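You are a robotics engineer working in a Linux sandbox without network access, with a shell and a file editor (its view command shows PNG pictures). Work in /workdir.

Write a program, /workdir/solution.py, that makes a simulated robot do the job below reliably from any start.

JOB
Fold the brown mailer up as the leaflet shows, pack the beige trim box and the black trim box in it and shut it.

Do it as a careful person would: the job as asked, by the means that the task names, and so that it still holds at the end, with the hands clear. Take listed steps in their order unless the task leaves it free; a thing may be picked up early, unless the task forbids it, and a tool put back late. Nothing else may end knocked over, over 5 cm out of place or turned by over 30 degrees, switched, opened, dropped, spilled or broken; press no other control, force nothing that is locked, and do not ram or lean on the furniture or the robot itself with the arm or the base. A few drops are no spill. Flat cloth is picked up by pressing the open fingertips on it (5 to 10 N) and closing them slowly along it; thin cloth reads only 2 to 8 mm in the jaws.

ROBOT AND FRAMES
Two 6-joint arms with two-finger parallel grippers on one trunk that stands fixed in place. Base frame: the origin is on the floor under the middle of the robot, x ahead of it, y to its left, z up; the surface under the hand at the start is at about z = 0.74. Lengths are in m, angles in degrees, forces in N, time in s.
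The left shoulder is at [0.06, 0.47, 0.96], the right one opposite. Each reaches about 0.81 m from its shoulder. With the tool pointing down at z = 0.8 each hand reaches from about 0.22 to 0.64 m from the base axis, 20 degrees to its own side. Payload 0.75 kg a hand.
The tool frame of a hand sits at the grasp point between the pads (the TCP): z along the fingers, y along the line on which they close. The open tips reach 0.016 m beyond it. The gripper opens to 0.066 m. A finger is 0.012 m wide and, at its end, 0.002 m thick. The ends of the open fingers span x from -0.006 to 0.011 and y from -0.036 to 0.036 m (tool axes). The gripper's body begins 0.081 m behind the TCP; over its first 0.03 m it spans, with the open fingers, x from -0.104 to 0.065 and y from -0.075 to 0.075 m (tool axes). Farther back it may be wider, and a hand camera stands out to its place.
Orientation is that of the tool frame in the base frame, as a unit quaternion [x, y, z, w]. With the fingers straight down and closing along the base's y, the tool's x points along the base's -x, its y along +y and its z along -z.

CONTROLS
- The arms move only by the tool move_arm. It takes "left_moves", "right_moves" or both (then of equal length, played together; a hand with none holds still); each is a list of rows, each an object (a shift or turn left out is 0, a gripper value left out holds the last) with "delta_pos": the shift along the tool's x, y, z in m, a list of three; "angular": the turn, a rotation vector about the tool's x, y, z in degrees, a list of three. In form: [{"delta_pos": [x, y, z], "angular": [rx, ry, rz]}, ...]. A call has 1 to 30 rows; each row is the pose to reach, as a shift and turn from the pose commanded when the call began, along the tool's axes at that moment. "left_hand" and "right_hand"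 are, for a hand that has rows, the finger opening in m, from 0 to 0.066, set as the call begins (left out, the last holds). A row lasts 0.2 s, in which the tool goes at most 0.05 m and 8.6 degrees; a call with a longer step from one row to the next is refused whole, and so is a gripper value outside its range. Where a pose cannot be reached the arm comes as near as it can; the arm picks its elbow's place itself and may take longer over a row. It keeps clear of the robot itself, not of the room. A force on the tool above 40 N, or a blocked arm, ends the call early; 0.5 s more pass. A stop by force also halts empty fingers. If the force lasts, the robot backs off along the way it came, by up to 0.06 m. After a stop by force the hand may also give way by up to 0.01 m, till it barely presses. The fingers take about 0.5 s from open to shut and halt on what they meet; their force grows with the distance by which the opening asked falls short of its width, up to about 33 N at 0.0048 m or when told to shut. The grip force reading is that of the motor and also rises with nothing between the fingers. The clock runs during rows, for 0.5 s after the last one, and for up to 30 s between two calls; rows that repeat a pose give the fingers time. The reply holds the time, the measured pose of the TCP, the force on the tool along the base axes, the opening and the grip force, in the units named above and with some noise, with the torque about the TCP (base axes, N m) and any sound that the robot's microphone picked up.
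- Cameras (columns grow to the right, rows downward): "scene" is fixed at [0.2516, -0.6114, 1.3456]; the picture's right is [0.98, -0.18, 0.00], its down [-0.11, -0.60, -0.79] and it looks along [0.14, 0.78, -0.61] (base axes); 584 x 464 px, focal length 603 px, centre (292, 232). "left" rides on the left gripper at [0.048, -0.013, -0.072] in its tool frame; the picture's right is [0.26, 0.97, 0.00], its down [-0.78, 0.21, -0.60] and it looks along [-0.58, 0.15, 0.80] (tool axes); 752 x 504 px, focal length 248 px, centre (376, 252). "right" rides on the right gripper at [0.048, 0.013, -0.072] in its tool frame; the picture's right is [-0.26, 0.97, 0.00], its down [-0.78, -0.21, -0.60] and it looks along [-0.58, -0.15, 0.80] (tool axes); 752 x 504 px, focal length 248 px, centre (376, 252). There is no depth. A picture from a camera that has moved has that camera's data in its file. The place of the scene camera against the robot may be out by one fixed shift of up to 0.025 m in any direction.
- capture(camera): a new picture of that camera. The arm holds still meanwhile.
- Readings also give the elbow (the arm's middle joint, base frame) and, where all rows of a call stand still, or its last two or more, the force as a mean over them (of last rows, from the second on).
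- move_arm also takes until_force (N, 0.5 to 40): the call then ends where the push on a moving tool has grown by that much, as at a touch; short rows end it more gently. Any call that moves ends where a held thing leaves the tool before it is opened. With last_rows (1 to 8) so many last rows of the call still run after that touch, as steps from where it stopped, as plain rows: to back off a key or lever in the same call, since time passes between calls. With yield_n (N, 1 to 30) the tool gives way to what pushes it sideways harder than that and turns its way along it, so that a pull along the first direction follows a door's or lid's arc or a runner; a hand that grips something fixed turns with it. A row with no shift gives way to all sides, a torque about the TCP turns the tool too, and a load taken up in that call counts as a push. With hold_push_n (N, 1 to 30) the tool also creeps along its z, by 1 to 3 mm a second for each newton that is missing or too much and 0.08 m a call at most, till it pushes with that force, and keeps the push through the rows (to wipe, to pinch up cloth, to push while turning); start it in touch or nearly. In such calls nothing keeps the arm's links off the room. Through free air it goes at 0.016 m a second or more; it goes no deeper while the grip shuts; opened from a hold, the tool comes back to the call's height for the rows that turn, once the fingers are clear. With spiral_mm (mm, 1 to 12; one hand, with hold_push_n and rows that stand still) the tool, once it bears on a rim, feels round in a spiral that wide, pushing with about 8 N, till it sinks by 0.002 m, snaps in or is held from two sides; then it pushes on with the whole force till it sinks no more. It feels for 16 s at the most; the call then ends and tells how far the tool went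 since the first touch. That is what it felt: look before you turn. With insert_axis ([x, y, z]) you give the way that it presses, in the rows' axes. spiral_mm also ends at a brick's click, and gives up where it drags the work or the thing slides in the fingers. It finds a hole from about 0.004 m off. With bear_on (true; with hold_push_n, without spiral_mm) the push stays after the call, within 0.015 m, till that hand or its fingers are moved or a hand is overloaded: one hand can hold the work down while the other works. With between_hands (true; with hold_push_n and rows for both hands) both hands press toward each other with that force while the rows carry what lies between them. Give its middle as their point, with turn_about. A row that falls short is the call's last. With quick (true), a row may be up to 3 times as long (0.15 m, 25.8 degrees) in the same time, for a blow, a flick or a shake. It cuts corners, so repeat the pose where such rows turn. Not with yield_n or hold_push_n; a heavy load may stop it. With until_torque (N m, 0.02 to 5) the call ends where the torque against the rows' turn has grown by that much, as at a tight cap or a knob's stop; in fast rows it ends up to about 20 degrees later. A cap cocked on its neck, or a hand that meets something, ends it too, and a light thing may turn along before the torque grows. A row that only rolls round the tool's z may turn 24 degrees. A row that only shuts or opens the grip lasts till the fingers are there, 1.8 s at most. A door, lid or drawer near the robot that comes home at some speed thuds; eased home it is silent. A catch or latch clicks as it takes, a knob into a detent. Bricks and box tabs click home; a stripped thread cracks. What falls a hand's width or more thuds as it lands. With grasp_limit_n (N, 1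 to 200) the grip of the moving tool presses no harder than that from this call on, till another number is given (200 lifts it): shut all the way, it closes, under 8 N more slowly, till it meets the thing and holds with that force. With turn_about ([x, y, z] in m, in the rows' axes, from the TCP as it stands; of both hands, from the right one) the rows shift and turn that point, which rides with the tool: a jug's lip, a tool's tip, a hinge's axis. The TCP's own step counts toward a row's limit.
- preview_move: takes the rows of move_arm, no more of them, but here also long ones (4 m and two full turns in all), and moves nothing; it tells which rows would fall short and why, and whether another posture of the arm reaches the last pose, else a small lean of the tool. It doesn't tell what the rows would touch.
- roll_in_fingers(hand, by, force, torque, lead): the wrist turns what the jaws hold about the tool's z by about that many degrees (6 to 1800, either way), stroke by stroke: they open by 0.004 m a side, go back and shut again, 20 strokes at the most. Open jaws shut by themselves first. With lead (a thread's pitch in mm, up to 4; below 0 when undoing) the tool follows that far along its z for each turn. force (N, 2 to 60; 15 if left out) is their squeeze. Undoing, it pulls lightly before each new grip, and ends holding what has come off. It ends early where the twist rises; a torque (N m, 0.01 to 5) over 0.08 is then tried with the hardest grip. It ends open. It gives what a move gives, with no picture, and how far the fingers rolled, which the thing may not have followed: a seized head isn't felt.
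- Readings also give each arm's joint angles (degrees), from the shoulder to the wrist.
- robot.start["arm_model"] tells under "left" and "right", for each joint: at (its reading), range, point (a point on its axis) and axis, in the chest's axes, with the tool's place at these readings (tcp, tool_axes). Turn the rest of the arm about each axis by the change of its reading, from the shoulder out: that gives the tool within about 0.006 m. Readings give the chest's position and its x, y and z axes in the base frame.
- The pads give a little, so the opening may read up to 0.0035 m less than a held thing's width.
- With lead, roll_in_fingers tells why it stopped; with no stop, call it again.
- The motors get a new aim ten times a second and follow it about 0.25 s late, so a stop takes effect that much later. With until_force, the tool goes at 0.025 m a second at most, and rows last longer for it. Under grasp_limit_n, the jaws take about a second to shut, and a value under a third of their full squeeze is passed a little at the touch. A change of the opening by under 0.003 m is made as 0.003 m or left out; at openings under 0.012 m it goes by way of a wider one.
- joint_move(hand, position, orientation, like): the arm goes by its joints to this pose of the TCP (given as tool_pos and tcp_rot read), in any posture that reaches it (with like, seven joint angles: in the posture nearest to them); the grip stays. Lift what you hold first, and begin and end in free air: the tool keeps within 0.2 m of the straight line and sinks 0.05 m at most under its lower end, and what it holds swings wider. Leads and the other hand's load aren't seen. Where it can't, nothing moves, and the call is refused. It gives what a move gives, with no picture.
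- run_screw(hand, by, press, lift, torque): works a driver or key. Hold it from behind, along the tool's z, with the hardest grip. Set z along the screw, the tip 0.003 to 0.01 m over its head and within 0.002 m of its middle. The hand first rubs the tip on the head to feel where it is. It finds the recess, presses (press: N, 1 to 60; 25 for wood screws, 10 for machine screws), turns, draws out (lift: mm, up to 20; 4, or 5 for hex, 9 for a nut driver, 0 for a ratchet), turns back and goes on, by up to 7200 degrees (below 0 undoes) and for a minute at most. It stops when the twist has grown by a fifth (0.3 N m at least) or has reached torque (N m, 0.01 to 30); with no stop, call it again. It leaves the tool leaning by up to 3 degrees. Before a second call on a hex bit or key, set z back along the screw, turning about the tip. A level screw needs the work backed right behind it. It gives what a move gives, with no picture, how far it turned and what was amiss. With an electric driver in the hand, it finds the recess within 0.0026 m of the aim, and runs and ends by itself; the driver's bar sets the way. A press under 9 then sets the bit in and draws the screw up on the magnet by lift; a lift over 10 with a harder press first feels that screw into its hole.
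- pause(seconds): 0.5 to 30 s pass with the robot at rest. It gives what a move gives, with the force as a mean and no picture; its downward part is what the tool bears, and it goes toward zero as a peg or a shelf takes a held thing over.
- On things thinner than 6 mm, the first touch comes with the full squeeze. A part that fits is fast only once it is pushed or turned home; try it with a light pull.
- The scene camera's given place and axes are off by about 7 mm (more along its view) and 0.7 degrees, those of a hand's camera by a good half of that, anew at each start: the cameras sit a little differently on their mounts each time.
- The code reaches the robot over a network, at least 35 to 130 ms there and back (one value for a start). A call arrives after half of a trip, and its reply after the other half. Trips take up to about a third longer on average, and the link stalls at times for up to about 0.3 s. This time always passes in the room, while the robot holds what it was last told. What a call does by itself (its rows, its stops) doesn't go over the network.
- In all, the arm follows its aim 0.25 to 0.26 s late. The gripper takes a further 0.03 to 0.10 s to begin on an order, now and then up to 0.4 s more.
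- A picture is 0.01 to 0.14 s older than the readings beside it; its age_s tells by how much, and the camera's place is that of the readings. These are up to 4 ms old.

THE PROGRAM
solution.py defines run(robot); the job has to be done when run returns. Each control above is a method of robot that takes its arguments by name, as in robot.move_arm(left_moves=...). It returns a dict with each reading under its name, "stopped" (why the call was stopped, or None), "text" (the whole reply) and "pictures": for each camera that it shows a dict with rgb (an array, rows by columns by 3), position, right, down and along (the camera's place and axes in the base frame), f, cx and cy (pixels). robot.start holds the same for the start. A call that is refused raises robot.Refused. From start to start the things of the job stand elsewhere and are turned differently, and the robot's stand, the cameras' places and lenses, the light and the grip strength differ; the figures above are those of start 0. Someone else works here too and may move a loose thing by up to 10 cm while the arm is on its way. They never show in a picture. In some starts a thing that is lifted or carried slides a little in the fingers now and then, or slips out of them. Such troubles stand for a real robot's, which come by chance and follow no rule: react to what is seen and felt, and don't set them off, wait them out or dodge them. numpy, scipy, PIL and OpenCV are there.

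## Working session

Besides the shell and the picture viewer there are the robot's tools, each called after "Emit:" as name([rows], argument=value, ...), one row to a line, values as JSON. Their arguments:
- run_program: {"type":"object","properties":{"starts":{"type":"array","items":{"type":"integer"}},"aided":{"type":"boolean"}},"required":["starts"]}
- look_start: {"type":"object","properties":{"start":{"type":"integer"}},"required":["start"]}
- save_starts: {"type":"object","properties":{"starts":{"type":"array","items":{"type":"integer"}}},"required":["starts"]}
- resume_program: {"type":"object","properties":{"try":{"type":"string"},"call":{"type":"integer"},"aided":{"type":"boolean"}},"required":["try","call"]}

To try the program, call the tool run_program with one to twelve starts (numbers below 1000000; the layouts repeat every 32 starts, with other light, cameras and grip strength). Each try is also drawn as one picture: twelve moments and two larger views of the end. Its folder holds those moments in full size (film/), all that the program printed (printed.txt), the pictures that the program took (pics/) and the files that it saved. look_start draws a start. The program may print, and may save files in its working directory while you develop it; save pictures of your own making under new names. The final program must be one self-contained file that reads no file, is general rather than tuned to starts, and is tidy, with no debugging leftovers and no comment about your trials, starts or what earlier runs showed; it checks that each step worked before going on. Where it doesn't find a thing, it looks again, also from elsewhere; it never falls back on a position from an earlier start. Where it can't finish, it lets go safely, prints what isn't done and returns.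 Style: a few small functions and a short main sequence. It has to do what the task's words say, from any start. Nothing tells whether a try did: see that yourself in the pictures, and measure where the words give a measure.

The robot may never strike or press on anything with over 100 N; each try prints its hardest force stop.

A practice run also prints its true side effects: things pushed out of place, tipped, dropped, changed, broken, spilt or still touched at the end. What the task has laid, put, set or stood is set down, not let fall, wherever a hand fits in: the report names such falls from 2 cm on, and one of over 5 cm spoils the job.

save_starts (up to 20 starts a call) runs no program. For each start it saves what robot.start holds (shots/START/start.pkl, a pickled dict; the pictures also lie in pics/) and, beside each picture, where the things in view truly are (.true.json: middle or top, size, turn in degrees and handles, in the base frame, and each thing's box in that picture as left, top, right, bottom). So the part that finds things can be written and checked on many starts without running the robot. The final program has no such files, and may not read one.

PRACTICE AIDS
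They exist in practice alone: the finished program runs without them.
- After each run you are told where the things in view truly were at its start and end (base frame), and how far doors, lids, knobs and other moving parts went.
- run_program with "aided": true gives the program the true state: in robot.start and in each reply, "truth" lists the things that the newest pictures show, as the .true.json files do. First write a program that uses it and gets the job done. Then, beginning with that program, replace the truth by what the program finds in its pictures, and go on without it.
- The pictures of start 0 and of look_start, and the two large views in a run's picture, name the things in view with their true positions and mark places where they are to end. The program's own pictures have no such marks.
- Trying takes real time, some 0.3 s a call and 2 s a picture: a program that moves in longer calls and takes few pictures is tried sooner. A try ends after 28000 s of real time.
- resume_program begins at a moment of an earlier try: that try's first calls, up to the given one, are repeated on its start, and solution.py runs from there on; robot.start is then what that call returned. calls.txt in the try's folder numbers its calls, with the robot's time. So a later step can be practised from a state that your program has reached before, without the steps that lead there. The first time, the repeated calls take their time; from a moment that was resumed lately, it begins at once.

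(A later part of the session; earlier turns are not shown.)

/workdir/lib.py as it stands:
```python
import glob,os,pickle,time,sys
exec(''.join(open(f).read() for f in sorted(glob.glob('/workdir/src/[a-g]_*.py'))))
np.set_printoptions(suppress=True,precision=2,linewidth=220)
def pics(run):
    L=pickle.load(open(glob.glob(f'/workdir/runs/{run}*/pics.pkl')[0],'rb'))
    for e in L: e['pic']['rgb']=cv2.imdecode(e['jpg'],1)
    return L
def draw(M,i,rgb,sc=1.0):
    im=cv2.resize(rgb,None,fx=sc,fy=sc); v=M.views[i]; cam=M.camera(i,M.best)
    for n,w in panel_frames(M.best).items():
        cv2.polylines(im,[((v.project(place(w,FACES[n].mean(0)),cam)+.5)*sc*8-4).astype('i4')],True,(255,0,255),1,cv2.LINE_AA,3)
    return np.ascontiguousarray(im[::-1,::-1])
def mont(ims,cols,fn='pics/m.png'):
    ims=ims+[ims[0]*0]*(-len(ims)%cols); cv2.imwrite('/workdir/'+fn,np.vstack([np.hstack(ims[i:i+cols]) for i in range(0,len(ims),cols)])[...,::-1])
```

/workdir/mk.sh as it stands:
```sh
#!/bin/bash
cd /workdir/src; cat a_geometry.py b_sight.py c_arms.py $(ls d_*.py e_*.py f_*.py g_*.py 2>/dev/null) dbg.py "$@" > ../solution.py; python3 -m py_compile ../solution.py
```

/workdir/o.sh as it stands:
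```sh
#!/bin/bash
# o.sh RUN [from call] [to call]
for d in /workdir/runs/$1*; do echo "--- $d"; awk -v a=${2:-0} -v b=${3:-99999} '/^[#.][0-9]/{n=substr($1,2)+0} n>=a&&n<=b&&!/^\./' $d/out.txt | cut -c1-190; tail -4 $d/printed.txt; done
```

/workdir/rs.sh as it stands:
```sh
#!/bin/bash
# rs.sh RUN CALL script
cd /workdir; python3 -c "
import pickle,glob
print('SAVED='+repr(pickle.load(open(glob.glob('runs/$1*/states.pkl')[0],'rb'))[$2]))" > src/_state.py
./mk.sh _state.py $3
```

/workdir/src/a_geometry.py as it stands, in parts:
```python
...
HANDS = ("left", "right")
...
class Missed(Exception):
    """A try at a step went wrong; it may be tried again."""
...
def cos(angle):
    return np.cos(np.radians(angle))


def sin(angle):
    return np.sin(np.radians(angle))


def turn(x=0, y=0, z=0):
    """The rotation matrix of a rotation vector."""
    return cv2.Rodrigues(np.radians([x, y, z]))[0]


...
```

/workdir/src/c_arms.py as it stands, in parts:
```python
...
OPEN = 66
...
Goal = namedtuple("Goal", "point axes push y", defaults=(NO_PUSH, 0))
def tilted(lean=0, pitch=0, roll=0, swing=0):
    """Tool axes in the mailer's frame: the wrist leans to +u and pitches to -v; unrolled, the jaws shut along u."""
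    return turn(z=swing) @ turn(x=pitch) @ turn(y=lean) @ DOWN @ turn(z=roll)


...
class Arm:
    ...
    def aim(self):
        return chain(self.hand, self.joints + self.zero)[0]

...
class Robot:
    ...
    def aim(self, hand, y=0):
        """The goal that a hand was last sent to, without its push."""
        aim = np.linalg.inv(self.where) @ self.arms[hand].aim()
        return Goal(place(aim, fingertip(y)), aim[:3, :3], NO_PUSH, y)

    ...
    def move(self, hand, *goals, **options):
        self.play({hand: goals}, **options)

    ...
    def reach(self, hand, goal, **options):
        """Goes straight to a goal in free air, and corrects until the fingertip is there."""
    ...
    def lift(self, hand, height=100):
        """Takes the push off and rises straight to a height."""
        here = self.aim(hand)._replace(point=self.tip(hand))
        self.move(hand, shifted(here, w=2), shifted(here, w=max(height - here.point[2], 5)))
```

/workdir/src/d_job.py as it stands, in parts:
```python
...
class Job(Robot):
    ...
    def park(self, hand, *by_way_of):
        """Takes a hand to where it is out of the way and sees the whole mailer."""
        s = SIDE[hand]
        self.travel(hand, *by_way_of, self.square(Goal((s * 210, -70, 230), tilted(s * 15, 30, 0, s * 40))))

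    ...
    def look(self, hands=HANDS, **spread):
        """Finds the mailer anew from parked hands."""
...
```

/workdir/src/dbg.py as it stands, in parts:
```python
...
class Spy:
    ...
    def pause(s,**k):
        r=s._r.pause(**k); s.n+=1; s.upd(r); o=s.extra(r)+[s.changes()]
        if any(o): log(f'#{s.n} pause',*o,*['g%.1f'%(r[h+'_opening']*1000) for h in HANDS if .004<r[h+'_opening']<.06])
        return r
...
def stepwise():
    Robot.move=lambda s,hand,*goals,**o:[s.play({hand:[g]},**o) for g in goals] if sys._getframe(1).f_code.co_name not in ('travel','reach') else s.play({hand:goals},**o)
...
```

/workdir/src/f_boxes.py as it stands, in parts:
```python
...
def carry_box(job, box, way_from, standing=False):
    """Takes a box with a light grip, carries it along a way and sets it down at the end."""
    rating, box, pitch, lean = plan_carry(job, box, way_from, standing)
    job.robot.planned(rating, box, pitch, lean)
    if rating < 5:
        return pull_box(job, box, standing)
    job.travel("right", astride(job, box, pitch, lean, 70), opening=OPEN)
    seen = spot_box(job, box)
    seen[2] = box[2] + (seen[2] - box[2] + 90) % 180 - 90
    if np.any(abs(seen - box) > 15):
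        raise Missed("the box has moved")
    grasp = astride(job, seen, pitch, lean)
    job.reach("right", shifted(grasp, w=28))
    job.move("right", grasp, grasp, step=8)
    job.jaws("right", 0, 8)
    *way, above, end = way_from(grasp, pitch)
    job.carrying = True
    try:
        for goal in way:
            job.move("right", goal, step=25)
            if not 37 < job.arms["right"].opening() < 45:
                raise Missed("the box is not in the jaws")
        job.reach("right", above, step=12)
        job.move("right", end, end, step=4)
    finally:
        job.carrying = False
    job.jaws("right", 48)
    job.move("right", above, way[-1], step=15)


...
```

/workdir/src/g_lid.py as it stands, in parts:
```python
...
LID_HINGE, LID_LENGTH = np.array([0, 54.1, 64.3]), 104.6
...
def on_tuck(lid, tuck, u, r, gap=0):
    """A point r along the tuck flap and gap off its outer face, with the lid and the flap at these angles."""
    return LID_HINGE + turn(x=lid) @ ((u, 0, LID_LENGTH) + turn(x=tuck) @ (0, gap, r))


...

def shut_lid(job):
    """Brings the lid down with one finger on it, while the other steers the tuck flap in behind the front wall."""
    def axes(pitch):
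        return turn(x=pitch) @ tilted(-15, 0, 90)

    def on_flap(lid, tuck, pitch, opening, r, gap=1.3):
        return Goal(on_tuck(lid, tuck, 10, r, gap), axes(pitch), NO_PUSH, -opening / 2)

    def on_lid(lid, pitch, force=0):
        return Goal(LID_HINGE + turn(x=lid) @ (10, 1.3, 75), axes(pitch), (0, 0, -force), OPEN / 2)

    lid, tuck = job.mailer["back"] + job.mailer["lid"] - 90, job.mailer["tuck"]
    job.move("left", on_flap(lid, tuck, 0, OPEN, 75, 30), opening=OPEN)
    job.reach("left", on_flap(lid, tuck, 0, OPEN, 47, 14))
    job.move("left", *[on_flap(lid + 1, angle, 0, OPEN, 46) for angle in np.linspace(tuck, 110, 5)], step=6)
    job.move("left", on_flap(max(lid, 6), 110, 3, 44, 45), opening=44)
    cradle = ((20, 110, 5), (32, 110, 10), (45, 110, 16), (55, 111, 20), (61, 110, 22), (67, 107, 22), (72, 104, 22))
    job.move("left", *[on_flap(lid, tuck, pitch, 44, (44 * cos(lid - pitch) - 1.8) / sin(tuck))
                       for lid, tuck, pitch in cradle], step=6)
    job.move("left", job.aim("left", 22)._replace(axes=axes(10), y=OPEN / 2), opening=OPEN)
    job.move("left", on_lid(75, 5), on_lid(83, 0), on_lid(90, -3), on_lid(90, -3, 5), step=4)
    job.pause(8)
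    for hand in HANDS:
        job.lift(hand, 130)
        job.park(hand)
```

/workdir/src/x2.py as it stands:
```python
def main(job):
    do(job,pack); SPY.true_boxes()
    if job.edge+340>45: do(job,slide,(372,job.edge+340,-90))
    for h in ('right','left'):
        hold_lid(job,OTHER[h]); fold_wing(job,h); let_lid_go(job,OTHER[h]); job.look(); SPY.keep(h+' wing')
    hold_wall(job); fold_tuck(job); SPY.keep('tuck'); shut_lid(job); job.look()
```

Emit:
resume_program(try="106_start17", call=429, aided=true)

```text
start 17: the program ran to its end; ended at 920 s after 11 calls; force stops 0; side effects: none; picture: runs/108_start17/film.png
truly, at the start (base frame, m): brown mailer middle [0.256, 0.09, 0.741], turned -75.0 degrees; trim box middle [0.272, -0.228, 0.75], turned 147.0 degrees; brown mailer inside top [0.26, 0.091, 0.743], turned -75.0 degrees; trim box middle [0.516, -0.139, 0.75], turned -110.0 degrees; brown mailer right inner wall middle [0.304, -0.093, 0.741], turned to 0.0 degrees (shut 90.0, open 0.0); brown mailer right wall top middle [0.295, -0.06, 0.741], turned to 0.0 degrees (shut 90.0, open 0.0); brown mailer back wall middle [0.339, 0.111, 0.741], turned to -0.0 degrees (shut 90.0, open 0.0); brown mailer right outer wall middle [0.286, -0.026, 0.741], turned to -0.0 degrees (shut 90.0, open 0.0); brown mailer lid middle [0.42, 0.133, 0.741], turned to -0.0 degrees (shut 90.0, open 0.0); brown mailer right back ear middle [0.365, 0.006, 0.741], turned to 0.0 degrees (shut 90.0, open 0.0); brown mailer right lid wing middle [0.446, 0.036, 0.741], turned to 0.0 degrees (shut 90.0, open 0.0); brown mailer left back ear middle [0.31, 0.216, 0.741], turned to 0.0 degrees (shut 90.0, open 0.0); brown mailer right front ear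 middle [0.202, -0.036, 0.741], turned to -0.0 degrees (shut 90.0, open 0.0); brown mailer left lid wing middle [0.395, 0.23, 0.741], turned to 0.0 degrees (shut 90.0, open 0.0); brown mailer left outer wall middle [0.226, 0.206, 0.741], turned to -0.0 degrees (shut 90.0, open 0.0); brown mailer tuck flap middle [0.498, 0.153, 0.741], turned to -0.0 degrees (shut 90.0, open 0.0)
truly, at the end (base frame, m): brown mailer middle [0.375, 0.029, 0.741], turned -90.0 degrees; trim box middle [0.265, -0.274, 0.75], turned -91.0 degrees; brown mailer inside top [0.379, 0.029, 0.743], turned -90.0 degrees; trim box middle [0.357, -0.324, 0.75], turned -92.0 degrees; brown mailer left lid wing middle [0.429, 0.129, 0.857], turned to 0.8 degrees (shut 90.0, open 0.0); brown mailer left wall top middle [0.374, 0.114, 0.805], turned to 81.1 degrees (shut 90.0, open 0.0); brown mailer left front ear middle [0.344, 0.114, 0.772], turned to 89.5 degrees (shut 90.0, open 0.0); brown mailer left outer wall middle [0.374, 0.117, 0.773], turned to 89.6 degrees (shut 90.0, open 0.0); brown mailer left inner wall middle [0.374, 0.11, 0.775], turned to 98.1 degrees (shut 90.0, open 0.0); brown mailer right front ear middle [0.345, -0.057, 0.772], turned to 89.5 degrees (shut 90.0, open 0.0); brown mailer right wall top middle [0.375, -0.057, 0.805], turned to 80.7 degrees (shut 90.0, open 0.0); brown mailer tuck flap middle [0.43, 0.029, 0.937], turned to 0.4 degrees (shut 90.0, open 0.0); brown mailer right outer wall middle [0.375, -0.06, 0.773], turned to 89.6 degrees (shut 90.0, open 0.0); brown mailer left back ear middle [0.405, 0.114, 0.772], turned to 89.5 degrees (shut 90.0, open 0.0); brown mailer right inner wall middle [0.375, -0.053, 0.775], turned to 98.6 degrees (shut 90.0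, open 0.0); brown mailer right lid wing middle [0.43, -0.071, 0.857], turned to 0.0 degrees (shut 90.0, open 0.0)
truly, parts that move: brown mailer right inner wall turns from 90 (shut) to 0 (open) degrees: 0 at the start, 0 to 105.5 on the way, 98.6 at the end; brown mailer right wall top turns from 90 (shut) to 0 (open) degrees: 0 at the start, 0 to 99.1 on the way, 80.7 at the end; brown mailer back wall turns from 90 (shut) to 0 (open) degrees: -0 at the start, -0 to 89.5 on the way, 89.5 at the end; brown mailer right outer wall turns from 90 (shut) to 0 (open) degrees: -0 at the start, -0 to 90.6 on the way, 89.6 at the end; brown mailer lid turns from 90 (shut) to 0 (open) degrees: -0 at the start, -0 to 0.9 on the way, 0.3 at the end; brown mailer right back ear turns from 90 (shut) to 0 (open) degrees: 0 at the start, 0 to 95 on the way, 89.5 at the end; brown mailer right lid wing turns from 90 (shut) to 0 (open) degrees: 0 at the start, 0 to 0 on the way, 0 at the end; brown mailer left back ear turns from 90 (shut) to 0 (open) degrees: 0 at the start, 0 to 95.8 on the way, 89.5 at the end
```

```bash
cd /workdir; ./o.sh 108 | cut -c1-150
```

```text
--- /workdir/runs/108_start17
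#436 boxes (285 -327 750 -90 0) (357 -324 750 -92 0)
#436 plan 23 (285 -326 -180) 13 0
#440 boxes (265 -274 750 -91 0) (357 -324 750 -92 0)
MISSED Missed('the box has moved')
== 440 end x=375 y=29 yaw=-90 innerR=99 topR=81 back=90 outerR=90 bearR=90 bearL=90 fearR=90 outerL=90 innerL=98 topL=81 fearL=90 front=90
```

```bash
cd /workdir; python3 - <<'E'
p='src/f_boxes.py'; s=open(p).read()
s=s.replace("""        raise Missed("the box has moved")
""","""        return
""")
open(p,'w').write(s)
E
./rs.sh 106 429 x2.py
```

```text
(no output)
```

Emit:
resume_program(try="106_start17", call=429, aided=true)

```text
start 17: the program ran to its end; ended at 1207 s after 151 calls; force stops 0; side effects: none; picture: runs/109_start17/film.png
truly, at the start (base frame, m): brown mailer middle [0.256, 0.09, 0.741], turned -75.0 degrees; trim box middle [0.272, -0.228, 0.75], turned 147.0 degrees; brown mailer inside top [0.26, 0.091, 0.743], turned -75.0 degrees; trim box middle [0.516, -0.139, 0.75], turned -110.0 degrees; brown mailer right inner wall middle [0.304, -0.093, 0.741], turned to 0.0 degrees (shut 90.0, open 0.0); brown mailer right wall top middle [0.295, -0.06, 0.741], turned to 0.0 degrees (shut 90.0, open 0.0); brown mailer back wall middle [0.339, 0.111, 0.741], turned to -0.0 degrees (shut 90.0, open 0.0); brown mailer right outer wall middle [0.286, -0.026, 0.741], turned to -0.0 degrees (shut 90.0, open 0.0); brown mailer lid middle [0.42, 0.133, 0.741], turned to -0.0 degrees (shut 90.0, open 0.0); brown mailer right back ear middle [0.365, 0.006, 0.741], turned to 0.0 degrees (shut 90.0, open 0.0); brown mailer right lid wing middle [0.446, 0.036, 0.741], turned to 0.0 degrees (shut 90.0, open 0.0); brown mailer left back ear middle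 [0.31, 0.216, 0.741], turned to 0.0 degrees (shut 90.0, open 0.0); brown mailer right front ear middle [0.202, -0.036, 0.741], turned to -0.0 degrees (shut 90.0, open 0.0); brown mailer left lid wing middle [0.395, 0.23, 0.741], turned to 0.0 degrees (shut 90.0, open 0.0); brown mailer left outer wall middle [0.226, 0.206, 0.741], turned to -0.0 degrees (shut 90.0, open 0.0); brown mailer tuck flap middle [0.498, 0.153, 0.741], turned to -0.0 degrees (shut 90.0, open 0.0)
truly, at the end (base frame, m): brown mailer middle [0.378, 0.026, 0.741], turned -89.0 degrees; trim box middle [0.381, 0.055, 0.753], turned 1.0 degrees; trim box middle [0.384, 0.003, 0.753], turned 2.0 degrees; brown mailer right lid wing middle [0.377, -0.048, 0.817], turned to 97.1 degrees (shut 90.0, open 0.0); brown mailer left lid wing middle [0.374, 0.101, 0.817], turned to 95.7 degrees (shut 90.0, open 0.0); brown mailer right wall top middle [0.38, -0.059, 0.805], turned to 84.3 degrees (shut 90.0, open 0.0); brown mailer left wall top middle [0.377, 0.111, 0.805], turned to 81.2 degrees (shut 90.0, open 0.0); brown mailer tuck flap middle [0.319, 0.025, 0.86], turned to 47.5 degrees (shut 90.0, open 0.0); brown mailer right outer wall middle [0.38, -0.063, 0.773], turned to 89.6 degrees (shut 90.0, open 0.0); brown mailer left outer wall middle [0.377, 0.114, 0.773], turned to 89.6 degrees (shut 90.0, open 0.0); brown mailer lid middle [0.389, 0.026, 0.835], turned to 53.1 degrees (shut 90.0, open 0.0); brown mailer front wall middle [0.325, 0.025, 0.773], turned to 90.7 degrees (shut 90.0, open 0.0); brown mailer back wall middle [0.432, 0.027, 0.773], turned to 90.9 degrees (shut 90.0, open 0.0); leather swatch middle [0.301, 0.49, 0.758], turned -90.0 degrees; leather swatch middle [0.379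, 0.49, 0.758], turned -90.0 degrees; leather swatch middle [0.223, 0.49, 0.758], turned -90.0 degrees
truly, parts that move: brown mailer right inner wall turns from 90 (shut) to 0 (open) degrees: 0 at the start, 0 to 98.6 on the way, 95 at the end; brown mailer right wall top turns from 90 (shut) to 0 (open) degrees: 0 at the start, 0 to 84.3 on the way, 84.3 at the end; brown mailer back wall turns from 90 (shut) to 0 (open) degrees: -0 at the start, -0 to 91.2 on the way, 90.9 at the end; brown mailer right outer wall turns from 90 (shut) to 0 (open) degrees: -0 at the start, -0 to 89.6 on the way, 89.6 at the end; brown mailer lid turns from 90 (shut) to 0 (open) degrees: -0 at the start, -8.2 to 86.4 on the way, 53.1 at the end; brown mailer right back ear turns from 90 (shut) to 0 (open) degrees: 0 at the start, 0 to 0 on the way, 0 at the end; brown mailer right lid wing turns from 90 (shut) to 0 (open) degrees: 0 at the start, 0 to 171.5 on the way, 97.1 at the end; brown mailer left back ear turns from 90 (shut) to 0 (open) degrees: 0 at the start, 0 to 89.5 on the way, 89.5 at the end
```

```bash
cd /workdir; ./o.sh 109 | cut -c1-150
```

```text
--- /workdir/runs/109_start17
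#436 boxes (285 -327 750 -90 0) (357 -324 750 -92 0)
#436 plan 23 (285 -326 -180) 13 0
#440 boxes (265 -274 750 -91 0) (357 -324 750 -92 0)
#448 boxes (265 -274 750 -91 0) (357 -324 750 -92 0)
#448 plan 20 (265 -273 -181) 13 0
#451 boxes (265 -274 750 -91 0) (357 -324 750 -92 0)
#453 carry_box<pack_box r (305 -110 5) e(1 2 0) F(0 0 3) 
#455 carry_box<pack_box r (306 -110 91) e(2 2 -2) F(1 0 -5) g41.2 
#456 carry_box<pack_box r (162 -35 95) e(2 0 0) F(7 -5 1) g41.2 
#457 carry_box<pack_box r (-25 -15 93) e(1 0 -2) F(16 -7 -1) g41.2 
#458 carry_box<pack_box r (-25 -3 59) e(1 1 -1) F(11 -6 1) g41.2 
#460 carry_box<pack_box r (-25 7 7) e(1 1 0) F(1 -1 5) g41.2 
#462 carry_box<pack_box r (-24 -4 57) e(2 0 -3) F(-1 2 -4) g48.3 
#471 boxes (379 54 753 1 0) (357 -324 750 -92 0)
#471 plan 24 (357 -323 -182) 13 0
#475 boxes (379 54 753 1 0) (357 -324 750 -92 0)
#478 carry_box<pack_box r (354 -20 4) e(0 0 -1) F(2 -3 3) 
#480 carry_box<pack_box r (354 -20 91) e(-1 0 -2) F(1 -2 -5) g41.0 
#481 carry_box<pack_box r (160 -37 92) e(0 -2 -3) F(7 -4 2) g41.0 
#482 carry_box<pack_box r (24 -18 92) e(1 -3 -3) F(11 -6 1) g41.0 
#483 carry_box<pack_box r (25 -4 57) e(2 0 -3) F(11 -7 1) g41.0 
#487 carry_box<pack_box r (23 7 8) e(0 1 1) F(9 -6 3) g41.0 
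#489 carry_box<pack_box r (23 -4 61) e(0 0 1) F(-12 7 -4) g48.1 
#498 boxes (379 58 753 0 0) (381 6 753 1 0)
#503 look share 0.90 n 633 (375 33 -90) err (-0.3 1.8 0.5) 
== 503 pack x=375 y=30 yaw=-90 innerR=99 topR=81 back=90 outerR=90 bearR=90 bearL=90 fearR=90 outerL=90 innerL=98 topL=81 fearL=90 front=90
#503 boxes (379 58 753 0 0) (381 6 753 1 0)
#506 hold_lid l (-29 55 208) e(-1 0 -1) F(-7 -8 0) g55.7 
#508 hold_lid l (-27 54 208) e(1 2 -1) F(6 7 10) g2.1 
#509 travel<fold_wing r (188 50 165) e(1 0 -1) tuck=-1
#512 fold_wing r (56 27 127) e(3 3 0) F(9 -8 1) x=373 y=31 yaw=-92 wingR=143
#513 fold_wing r (43 52 124) e(1 1 0) F(7 -8 3) g9.1 x=377 y=29 yaw=-89 wingR=171
#515 fold_wing r (46 31 126) e(0 0 2) F(-6 8 -3) g60.2 wingR=100
#516 fold_wing r (119 26 163) e(-1 0 1) F(-6 8 -4) g60.2 wingR=97
#518 relax<let_lid_go l (-28 53 208) e(0 0 -1) F(-5 -7 0) g2.3 
#520 let_lid_go l (-77 54 258) e(1 1 -1) F(5 8 0) g50.2 
#525 look share 0.91 n 639 (377 32 -89) err (-0.5 2.1 0.4) 
== 525 right wing x=377 y=29 yaw=-89 innerR=99 topR=81 back=90 outerR=90 bearR=90 wingR=97 bearL=90 fearR=90 outerL=90 innerL=98 topL=81 fearL=90 fron
#529 hold_lid r (27 50 209) e(-1 0 0) F(8 -8 0) g56.0 
#531 hold_lid r (26 50 211) e(-2 -2 2) F(4 -5 5) g2.1 
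#536 fold_wing l (-56 27 126) e(-3 3 0) F(-7 -8 2) x=375 y=27 yaw=-87 wingL=135
#537 fold_wing l (-46 55 123) e(-4 4 -2) F(-3 -1 3) g7.2 x=380 yaw=-89 wingL=172
#538 pause x=377 wingL=170 g8.4
#539 fold_wing l (-46 32 123) e(0 1 -1) F(3 8 -3) g59.7 wingL=100
#540 fold_wing l (-120 26 161) e(0 0 -1) F(5 7 -4) g59.7 wingL=96 tuck=0
#542 relax<let_lid_go r (28 53 210) e(0 0 -1) F(8 -10 0) g2.1 
#544 let_lid_go r (78 56 263) e(0 3 2) F(-8 10 1) g50.0 
#549 look share 0.92 n 653 (378 30 -89) err (-0.5 1.7 0.6) 
== 549 left wing x=378 y=27 yaw=-89 innerR=98 topR=81 back=90 outerR=90 bearR=90 wingR=97 bearL=90 fearR=90 wingL=96 outerL=90 innerL=98 topL=81 fearL
#556 fold_tuck l (-16 56 199) e(-1 2 0) F(1 2 3) g49.6 
#558 fold_tuck l (-13 51 165) e(2 -2 2) F(-7 -5 5) g2.1 innerR=96 topR=83 back=87 lid=-8 tuck=103
#560 fold_tuck l (-13 34 187) e(2 -2 0) F(1 0 -1) g1.9 x=379 back=89 lid=0 tuck=52
#562 fold_tuck l (-15 -7 222) e(0 1 1) F(9 2 -2) g29.8 
== 562 tuck x=379 y=26 yaw=-89 innerR=96 topR=84 back=90 outerR=90 bearR=90 wingR=97 bearL=90 fearR=90 wingL=96 outerL=90 tuck=52 innerL=98 topL=81 fe
#563 shut_lid l (8 10 234) e(-2 2 -2) F(-12 -10 -5) 
#567 shut_lid l (11 6 156) e(1 -2 3) F(1 0 6) lid=2 tuck=105
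#568 shut_lid l (11 2 152) e(1 0 2) F(11 10 0) g44.6 lid=7 tuck=106
#569 shut_lid l (15 -53 75) e(5 -5 6) F(1 -1 6) g43.1 back=91 lid=68 tuck=94
#570 shut_lid l (13 -5 92) e(3 2 6) F(-6 -4 3) lid=66 tuck=67
#571 shut_lid l (11 -16 70) e(1 4 4) F(-3 -2 10) lid=86 tuck=48
#573 lift<shut_lid l (11 -46 132) e(1 4 2) F(0 0 -4) lid=53
#580 look share 1.00 n 616 (378 28 -89) err (-0.2 1.3 0.3) 
== 580 end x=378 y=26 yaw=-89 innerR=95 topR=84 back=91 outerR=90 lid=53 bearR=90 wingR=97 bearL=90 fearR=90 wingL=96 outerL=90 tuck=48 innerL=98 topL
```

```bash
cd /workdir; python3 - <<'E'
p='src/g_lid.py'; s=open(p).read()
a=s.index('def shut_lid')
s=s[:a]+'''def shut_lid(job):
    """Brings the lid down with one finger on it, while the other steers the tuck flap in behind the front wall."""
    def axes(pitch):
        return turn(x=pitch) @ tilted(-15, 0, 90)

    def on_flap(lid, tuck, pitch, opening, r, gap=1.3, force=0):
        return Goal(on_tuck(lid, tuck, 10, r, gap), axes(pitch), turn(x=lid + tuck) @ (0, -force, 0), -opening / 2)

    def on_lid(lid, pitch, force=0):
        return Goal(LID_HINGE + turn(x=lid) @ (10, 1.3, 75), axes(pitch), (0, 0, -force), OPEN / 2)

    lid, tuck = job.mailer["back"] + job.mailer["lid"] - 90, job.mailer["tuck"]
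    job.move("left", on_flap(lid, tuck, 0, OPEN, 75, 30), opening=OPEN)
    job.reach("left", on_flap(lid, tuck, 0, OPEN, 47, 14))
    job.move("left", *[on_flap(lid + 1, angle, 0, OPEN, 46, force=1) for angle in np.linspace(tuck, 114, 5)], step=6)
    job.move("left", on_flap(max(lid, 6), 114, 3, 44, 45, force=1), opening=44)
    cradle = ((20, 115, 5), (32, 115, 10), (45, 116, 16), (55, 117, 20), (61, 116, 22), (67, 110, 22), (72, 104, 22))
    job.move("left", *[on_flap(lid, tuck, pitch, 44, (44 * cos(lid - pitch) - 1.8) / sin(tuck), force=2)
                       for lid, tuck, pitch in cradle], step=6)
    job.move("left", job.aim("left", 22)._replace(axes=axes(10), y=OPEN / 2), opening=OPEN)
    job.move("left", on_lid(75, 5), on_lid(83, 0), on_lid(90, -3), on_lid(90, -3, 5), step=4)
    job.pause(8)
    for hand in HANDS:
        job.lift(hand, 130)
        job.park(hand)
'''
open(p,'w').write(s)
E
cat > src/x2.py <<'E'
def main(job):
    stepwise(); shut_lid(job); job.look()
E
./rs.sh 109 562 x2.py
```

```text
(no output)
```

Emit:
resume_program(try="109_start17", call=562, aided=true)

```text
start 17: the program ran to its end; ended at 1217 s after 33 calls; force stops 0; side effects: none; picture: runs/110_start17/film.png
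truly, at the start (base frame, m): brown mailer middle [0.256, 0.09, 0.741], turned -75.0 degrees; trim box middle [0.272, -0.228, 0.75], turned 147.0 degrees; brown mailer inside top [0.26, 0.091, 0.743], turned -75.0 degrees; trim box middle [0.516, -0.139, 0.75], turned -110.0 degrees; brown mailer right inner wall middle [0.304, -0.093, 0.741], turned to 0.0 degrees (shut 90.0, open 0.0); brown mailer right wall top middle [0.295, -0.06, 0.741], turned to 0.0 degrees (shut 90.0, open 0.0); brown mailer back wall middle [0.339, 0.111, 0.741], turned to -0.0 degrees (shut 90.0, open 0.0); brown mailer right outer wall middle [0.286, -0.026, 0.741], turned to -0.0 degrees (shut 90.0, open 0.0); brown mailer lid middle [0.42, 0.133, 0.741], turned to -0.0 degrees (shut 90.0, open 0.0); brown mailer right back ear middle [0.365, 0.006, 0.741], turned to 0.0 degrees (shut 90.0, open 0.0); brown mailer right lid wing middle [0.446, 0.036, 0.741], turned to 0.0 degrees (shut 90.0, open 0.0); brown mailer left back ear middle [0.31, 0.216, 0.741], turned to 0.0 degrees (shut 90.0, open 0.0); brown mailer right front ear middle [0.202, -0.036, 0.741], turned to -0.0 degrees (shut 90.0, open 0.0); brown mailer left lid wing middle [0.395, 0.23, 0.741], turned to 0.0 degrees (shut 90.0, open 0.0); brown mailer left outer wall middle [0.226, 0.206, 0.741], turned to -0.0 degrees (shut 90.0, open 0.0); brown mailer tuck flap middle [0.498, 0.153, 0.741], turned to -0.0 degrees (shut 90.0, open 0.0)
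truly, at the end (base frame, m): brown mailer middle [0.379, 0.026, 0.741], turned -89.0 degrees; trim box middle [0.381, 0.055, 0.753], turned 1.0 degrees; trim box middle [0.384, 0.003, 0.753], turned 2.0 degrees; brown mailer right lid wing middle [0.377, -0.049, 0.817], turned to 94.3 degrees (shut 90.0, open 0.0); brown mailer left lid wing middle [0.374, 0.101, 0.817], turned to 95.6 degrees (shut 90.0, open 0.0); brown mailer right wall top middle [0.38, -0.059, 0.805], turned to 86.1 degrees (shut 90.0, open 0.0); brown mailer left wall top middle [0.377, 0.111, 0.805], turned to 81.2 degrees (shut 90.0, open 0.0); brown mailer tuck flap middle [0.321, 0.025, 0.858], turned to 54.3 degrees (shut 90.0, open 0.0); brown mailer right outer wall middle [0.38, -0.062, 0.773], turned to 89.6 degrees (shut 90.0, open 0.0); brown mailer left outer wall middle [0.377, 0.115, 0.773], turned to 89.6 degrees (shut 90.0, open 0.0); brown mailer lid middle [0.389, 0.026, 0.835], turned to 53.0 degrees (shut 90.0, open 0.0); brown mailer front wall middle [0.325, 0.025, 0.773], turned to 90.6 degrees (shut 90.0, open 0.0); brown mailer back wall middle [0.432, 0.027, 0.773], turned to 90.8 degrees (shut 90.0, open 0.0); leather swatch middle [0.301, 0.49, 0.758], turned -90.0 degrees; leather swatch middle [0.379, 0.49, 0.758], turned -90.0 degrees; leather swatch middle [0.223, 0.49, 0.758], turned -90.0 degrees
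truly, parts that move: brown mailer right inner wall turns from 90 (shut) to 0 (open) degrees: 0 at the start, 0 to 98.6 on the way, 93.3 at the end; brown mailer right wall top turns from 90 (shut) to 0 (open) degrees: 0 at the start, 0 to 86.1 on the way, 86.1 at the end; brown mailer back wall turns from 90 (shut) to 0 (open) degrees: -0 at the start, -0 to 91.2 on the way, 90.8 at the end; brown mailer right outer wall turns from 90 (shut) to 0 (open) degrees: -0 at the start, -0 to 89.7 on the way, 89.6 at the end; brown mailer lid turns from 90 (shut) to 0 (open) degrees: -0 at the start, -8.2 to 86.2 on the way, 53 at the end; brown mailer right back ear turns from 90 (shut) to 0 (open) degrees: 0 at the start, 0 to 0 on the way, 0 at the end; brown mailer right lid wing turns from 90 (shut) to 0 (open) degrees: 0 at the start, 0 to 171.5 on the way, 94.3 at the end; brown mailer left back ear turns from 90 (shut) to 0 (open) degrees: 0 at the start, 0 to 0 on the way, 0 at the end
```

```bash
cd /workdir; ./o.sh 110 | cut -c1-150
```

```text
--- /workdir/runs/110_start17
#563 shut_lid l (8 10 234) e(-2 2 -2) F(-12 -9 -4) 
#567 shut_lid l (11 13 196) e(1 -1 0) F(13 11 2) tuck=59
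#568 shut_lid l (11 7 186) e(1 -1 1) F(13 10 2) lid=2 tuck=70
#569 shut_lid l (11 5 176) e(1 -1 3) F(13 10 1) tuck=82
#570 shut_lid l (11 4 163) e(1 -2 1) F(2 1 5) tuck=97
#571 shut_lid l (11 7 152) e(1 -2 1) F(2 0 5) tuck=110
#572 shut_lid l (11 5 146) e(1 1 -1) F(12 9 -1) g44.6 lid=5 wingR=94 tuck=114
#573 shut_lid l (11 -7 141) e(1 8 9) F(9 7 3) g44.8 back=91 lid=12 tuck=112
#574 shut_lid l (10 -18 129) e(0 8 11) F(8 6 4) g44.8 lid=22 tuck=114
#575 shut_lid l (12 -26 112) e(2 8 12) F(6 4 4) g43.5 lid=33 tuck=118
#576 shut_lid l (12 -31 100) e(2 7 13) F(2 1 5) g43.9 lid=42
#577 shut_lid l (13 -37 88) e(3 4 9) F(1 0 8) g43.9 lid=51
#578 shut_lid l (12 -40 82) e(2 5 8) F(2 1 7) g44.1 lid=58 tuck=115
#579 shut_lid l (13 -43 77) e(3 5 8) F(4 1 6) g44.3 lid=62 tuck=112
#580 shut_lid l (9 0 92) e(-1 7 6) F(-7 -3 2) lid=64 tuck=76
#581 shut_lid l (10 -10 89) e(0 8 4) F(-8 -3 3) lid=70 tuck=68
#582 shut_lid l (10 -14 79) e(0 6 4) F(-9 -4 4) lid=78
#583 shut_lid l (10 -15 72) e(0 5 7) F(-10 -6 5) lid=84 tuck=61
#584 shut_lid l (10 -16 70) e(0 5 4) F(-2 -1 9) lid=86 tuck=54
#585 pause tuck=51
#586 lift<shut_lid l (9 -48 75) e(0 1 2) F(-1 0 -4) lid=83 tuck=54
#587 lift<shut_lid l (9 -47 130) e(0 1 0) F(0 -1 -5) innerR=94 topR=85 lid=53
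#595 look share 1.00 n 613 (378 29 -89) err (-1.3 1.7 0.3) 
== 595 end x=379 y=26 yaw=-89 innerR=93 topR=86 back=91 outerR=90 lid=53 bearR=90 wingR=94 bearL=90 fearR=90 wingL=96 outerL=90 tuck=54 innerL=98 topL
```

```bash
cd /workdir; python3 - <<'E'
p='src/g_lid.py'; s=open(p).read()
a=s.index('def shut_lid')
s=s[:a]+'''def shut_lid(job):
    """Brings the lid down with one finger on it, while the other steers the tuck flap in behind the front wall."""
    def axes(pitch):
        return turn(x=pitch) @ tilted(-15, 0, 90)

    def on_flap(lid, tuck, pitch, opening, r, gap=1.3, force=0):
        return Goal(on_tuck(lid, tuck, 10, r, gap), axes(pitch), (0, 0, -force), -opening / 2)

    def on_lid(lid, pitch, force):
        return Goal(LID_HINGE + turn(x=lid) @ (10, 1.3, 78), axes(pitch), (0, 0, -force), 22)

    lid, tuck = job.mailer["back"] + job.mailer["lid"] - 90, job.mailer["tuck"]
    job.move("left", on_flap(lid, tuck, 0, OPEN, 75, 30), opening=OPEN)
    job.reach("left", on_flap(lid, tuck, 0, OPEN, 47, 14))
    job.move("left", *[on_flap(lid + 1, angle, 0, OPEN, 46, force=1) for angle in np.linspace(tuck, 114, 5)], step=6)
    job.move("left", on_flap(max(lid, 6), 114, 3, 44, 45, force=1), opening=44)
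    cradle = ((20, 115, 5), (32, 115, 10), (45, 116, 16), (55, 117, 20), (61, 116, 22), (67, 112, 22), (72, 106, 22))
    job.move("left", *[on_flap(lid, tuck, pitch, 44, (44 * cos(lid - pitch) - 1.8) / sin(tuck), force=3.5)
                       for lid, tuck, pitch in cradle], step=6)
    job.move("left", on_lid(75, 14, 4), on_lid(80, 5, 4), on_lid(85, 0, 4), on_lid(90, -3, 5), on_lid(90, -3, 8), step=4)
    job.pause(8)
    for hand in HANDS:
        job.lift(hand, 130)
        job.park(hand)
'''
open(p,'w').write(s)
E
./rs.sh 109 562 x2.py
```

```text
(no output)
```

Emit:
resume_program(try="109_start17", call=562, aided=true)

```text
start 17: the program ran to its end; ended at 1218 s after 33 calls; force stops 0; side effects: none; picture: runs/111_start17/film.png
truly, at the start (base frame, m): brown mailer middle [0.256, 0.09, 0.741], turned -75.0 degrees; trim box middle [0.272, -0.228, 0.75], turned 147.0 degrees; brown mailer inside top [0.26, 0.091, 0.743], turned -75.0 degrees; trim box middle [0.516, -0.139, 0.75], turned -110.0 degrees; brown mailer right inner wall middle [0.304, -0.093, 0.741], turned to 0.0 degrees (shut 90.0, open 0.0); brown mailer right wall top middle [0.295, -0.06, 0.741], turned to 0.0 degrees (shut 90.0, open 0.0); brown mailer back wall middle [0.339, 0.111, 0.741], turned to -0.0 degrees (shut 90.0, open 0.0); brown mailer right outer wall middle [0.286, -0.026, 0.741], turned to -0.0 degrees (shut 90.0, open 0.0); brown mailer lid middle [0.42, 0.133, 0.741], turned to -0.0 degrees (shut 90.0, open 0.0); brown mailer right back ear middle [0.365, 0.006, 0.741], turned to 0.0 degrees (shut 90.0, open 0.0); brown mailer right lid wing middle [0.446, 0.036, 0.741], turned to 0.0 degrees (shut 90.0, open 0.0); brown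 mailer left back ear middle [0.31, 0.216, 0.741], turned to 0.0 degrees (shut 90.0, open 0.0); brown mailer right front ear middle [0.202, -0.036, 0.741], turned to -0.0 degrees (shut 90.0, open 0.0); brown mailer left lid wing middle [0.395, 0.23, 0.741], turned to 0.0 degrees (shut 90.0, open 0.0); brown mailer left outer wall middle [0.226, 0.206, 0.741], turned to -0.0 degrees (shut 90.0, open 0.0); brown mailer tuck flap middle [0.498, 0.153, 0.741], turned to -0.0 degrees (shut 90.0, open 0.0)
truly, at the end (base frame, m): brown mailer right wall top middle [0.38, -0.059, 0.805], turned to 86.4 degrees (shut 90.0, open 0.0); brown mailer left wall top middle [0.377, 0.111, 0.805], turned to 81.2 degrees (shut 90.0, open 0.0); brown mailer right outer wall middle [0.38, -0.062, 0.773], turned to 89.6 degrees (shut 90.0, open 0.0); brown mailer left outer wall middle [0.377, 0.115, 0.773], turned to 89.6 degrees (shut 90.0, open 0.0); brown mailer right lid wing middle [0.381, -0.05, 0.779], turned to 92.8 degrees (shut 90.0, open 0.0); brown mailer right inner wall middle [0.38, -0.055, 0.774], turned to 92.9 degrees (shut 90.0, open 0.0); brown mailer left inner wall middle [0.377, 0.107, 0.775], turned to 98.1 degrees (shut 90.0, open 0.0); brown mailer left lid wing middle [0.378, 0.101, 0.779], turned to 95.6 degrees (shut 90.0, open 0.0); brown mailer lid middle [0.379, 0.026, 0.802], turned to 91.4 degrees (shut 90.0, open 0.0); brown mailer front wall middle [0.324, 0.025, 0.773], turned to 89.3 degrees (shut 90.0, open 0.0); brown mailer tuck flap middle [0.327, 0.025, 0.772], turned to 88.2 degrees (shut 90.0, open 0.0); brown mailer back wall middle [0.432, 0.027, 0.773], turned to 91.1 degrees (shut 90.0, open 0.0); leather swatch middle [0.301, 0.49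, 0.758], turned -90.0 degrees; leather swatch middle [0.379, 0.49, 0.758], turned -90.0 degrees; leather swatch middle [0.223, 0.49, 0.758], turned -90.0 degrees; swatch rest middle [0.34, 0.49, 0.748], turned -90.0 degrees
truly, parts that move: brown mailer right inner wall turns from 90 (shut) to 0 (open) degrees: 0 at the start, 0 to 95.5 on the way, 92.9 at the end; brown mailer right wall top turns from 90 (shut) to 0 (open) degrees: 0 at the start, 0 to 86.4 on the way, 86.4 at the end; brown mailer back wall turns from 90 (shut) to 0 (open) degrees: -0 at the start, -0 to 91.2 on the way, 91.1 at the end; brown mailer right outer wall turns from 90 (shut) to 0 (open) degrees: -0 at the start, -0 to 89.6 on the way, 89.6 at the end; brown mailer lid turns from 90 (shut) to 0 (open) degrees: -0 at the start, -0 to 91.4 on the way, 91.4 at the end; brown mailer right back ear turns from 90 (shut) to 0 (open) degrees: 0 at the start, 0 to 89.5 on the way, 89.5 at the end; brown mailer right lid wing turns from 90 (shut) to 0 (open) degrees: 0 at the start, 0 to 97.1 on the way, 92.8 at the end; brown mailer left back ear turns from 90 (shut) to 0 (open) degrees: 0 at the start, 0 to 89.5 on the way, 89.5 at the end
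```

```bash
cd /workdir; ./o.sh 111 | cut -c1-150
```

```text
--- /workdir/runs/111_start17
#563 shut_lid l (8 10 234) e(-2 2 -2) F(-12 -9 -4) 
#567 shut_lid l (10 14 196) e(0 0 1) F(13 11 2) tuck=59
#568 shut_lid l (10 8 187) e(0 0 2) F(13 10 2) lid=2 tuck=70
#569 shut_lid l (10 5 175) e(0 0 2) F(13 10 1) tuck=82
#570 shut_lid l (11 5 164) e(1 -1 2) F(2 2 5) tuck=96
#571 shut_lid l (11 7 152) e(1 -2 2) F(1 1 5) tuck=110
#572 shut_lid l (11 3 145) e(1 0 -2) F(13 9 -2) g44.8 lid=6 wingR=93 tuck=115
#573 shut_lid l (11 -11 139) e(1 3 7) F(8 8 4) g45.0 back=91 lid=16 tuck=111
#574 shut_lid l (11 -24 124) e(1 2 6) F(7 6 4) g43.1 lid=28
#575 shut_lid l (12 -37 104) e(2 -3 4) F(8 4 4) g42.9 lid=44
#576 shut_lid l (13 -41 92) e(3 -3 6) F(1 1 8) g42.9 lid=52
#577 shut_lid l (13 -47 79) e(3 -6 0) F(1 -1 7) g42.8 lid=64 tuck=106
#578 shut_lid l (13 -48 75) e(3 -4 1) F(4 2 6) g42.4 lid=68
#579 shut_lid l (12 -50 68) e(2 -2 -1) F(3 2 5) g45.4 lid=72 tuck=103
#580 shut_lid l (7 -20 84) e(-3 1 -2) F(-2 0 -3) g45.4 lid=76
#581 shut_lid l (9 -23 77) e(-1 -1 -2) F(-8 -6 3) g45.2 lid=81 tuck=97
#582 shut_lid l (9 -24 69) e(-1 -1 -4) F(-9 -5 4) g45.2 lid=87 tuck=93
#583 shut_lid l (8 -25 63) e(-2 -1 -3) F(-6 -6 3) g45.4 innerR=94 topR=85 lid=91 tuck=88
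#584 shut_lid l (8 -24 63) e(-2 0 -2) F(5 4 11) g45.0 
#595 look share 1.00 n 666 (378 29 -89) err (-1.8 2.1 0.5) 
== 595 end x=379 y=26 yaw=-89 innerR=93 topR=86 back=91 outerR=90 lid=91 bearR=90 wingR=93 bearL=90 fearR=90 wingL=96 outerL=90 tuck=88 innerL=98 topL
```

```bash
cd /workdir; sed -i 's/return Goal(on_tuck(lid, tuck, 10, r, gap), axes(pitch), (0, 0, -force), -opening \/ 2)/return Goal(on_tuck(lid, tuck, 10, r, gap), axes(pitch), (0, force \/ 3, -force), -opening \/ 2)/' src/g_lid.py; ./mk.sh x1.py; cat > t11.py <<'E'
from lib import *
L=pics('105_start17')+pics('106')+pics('109')
for e in L:
    if e['who'].startswith('views<look') or 'look' in e['who']: print(e['n'],e['h'][0],end='; ')
sel=[e for e in L if e['n'] in (245,246,288,296,297,321,)]
mont([np.ascontiguousarray(e['pic']['rgb'][::-1,::-1]) for e in sel],2)
E
python3 t11.py
```

```text
143 l; 144 r; 160 l; 161 r; 203 l; 204 r; 224 l; 225 r; 245 l; 246 r; 263 l; 264 r; 272 r; 288 r; 296 l; 297 r; 305 l; 321 l; 329 l; 365 l; 366 r; 374 r; 412 l; 413 r; 428 l; 429 r; 518 l; 519 r; 502 l; 503 r; 524 l; 525 r; 548 l; 549 r; 579 l; 580 r; 
```

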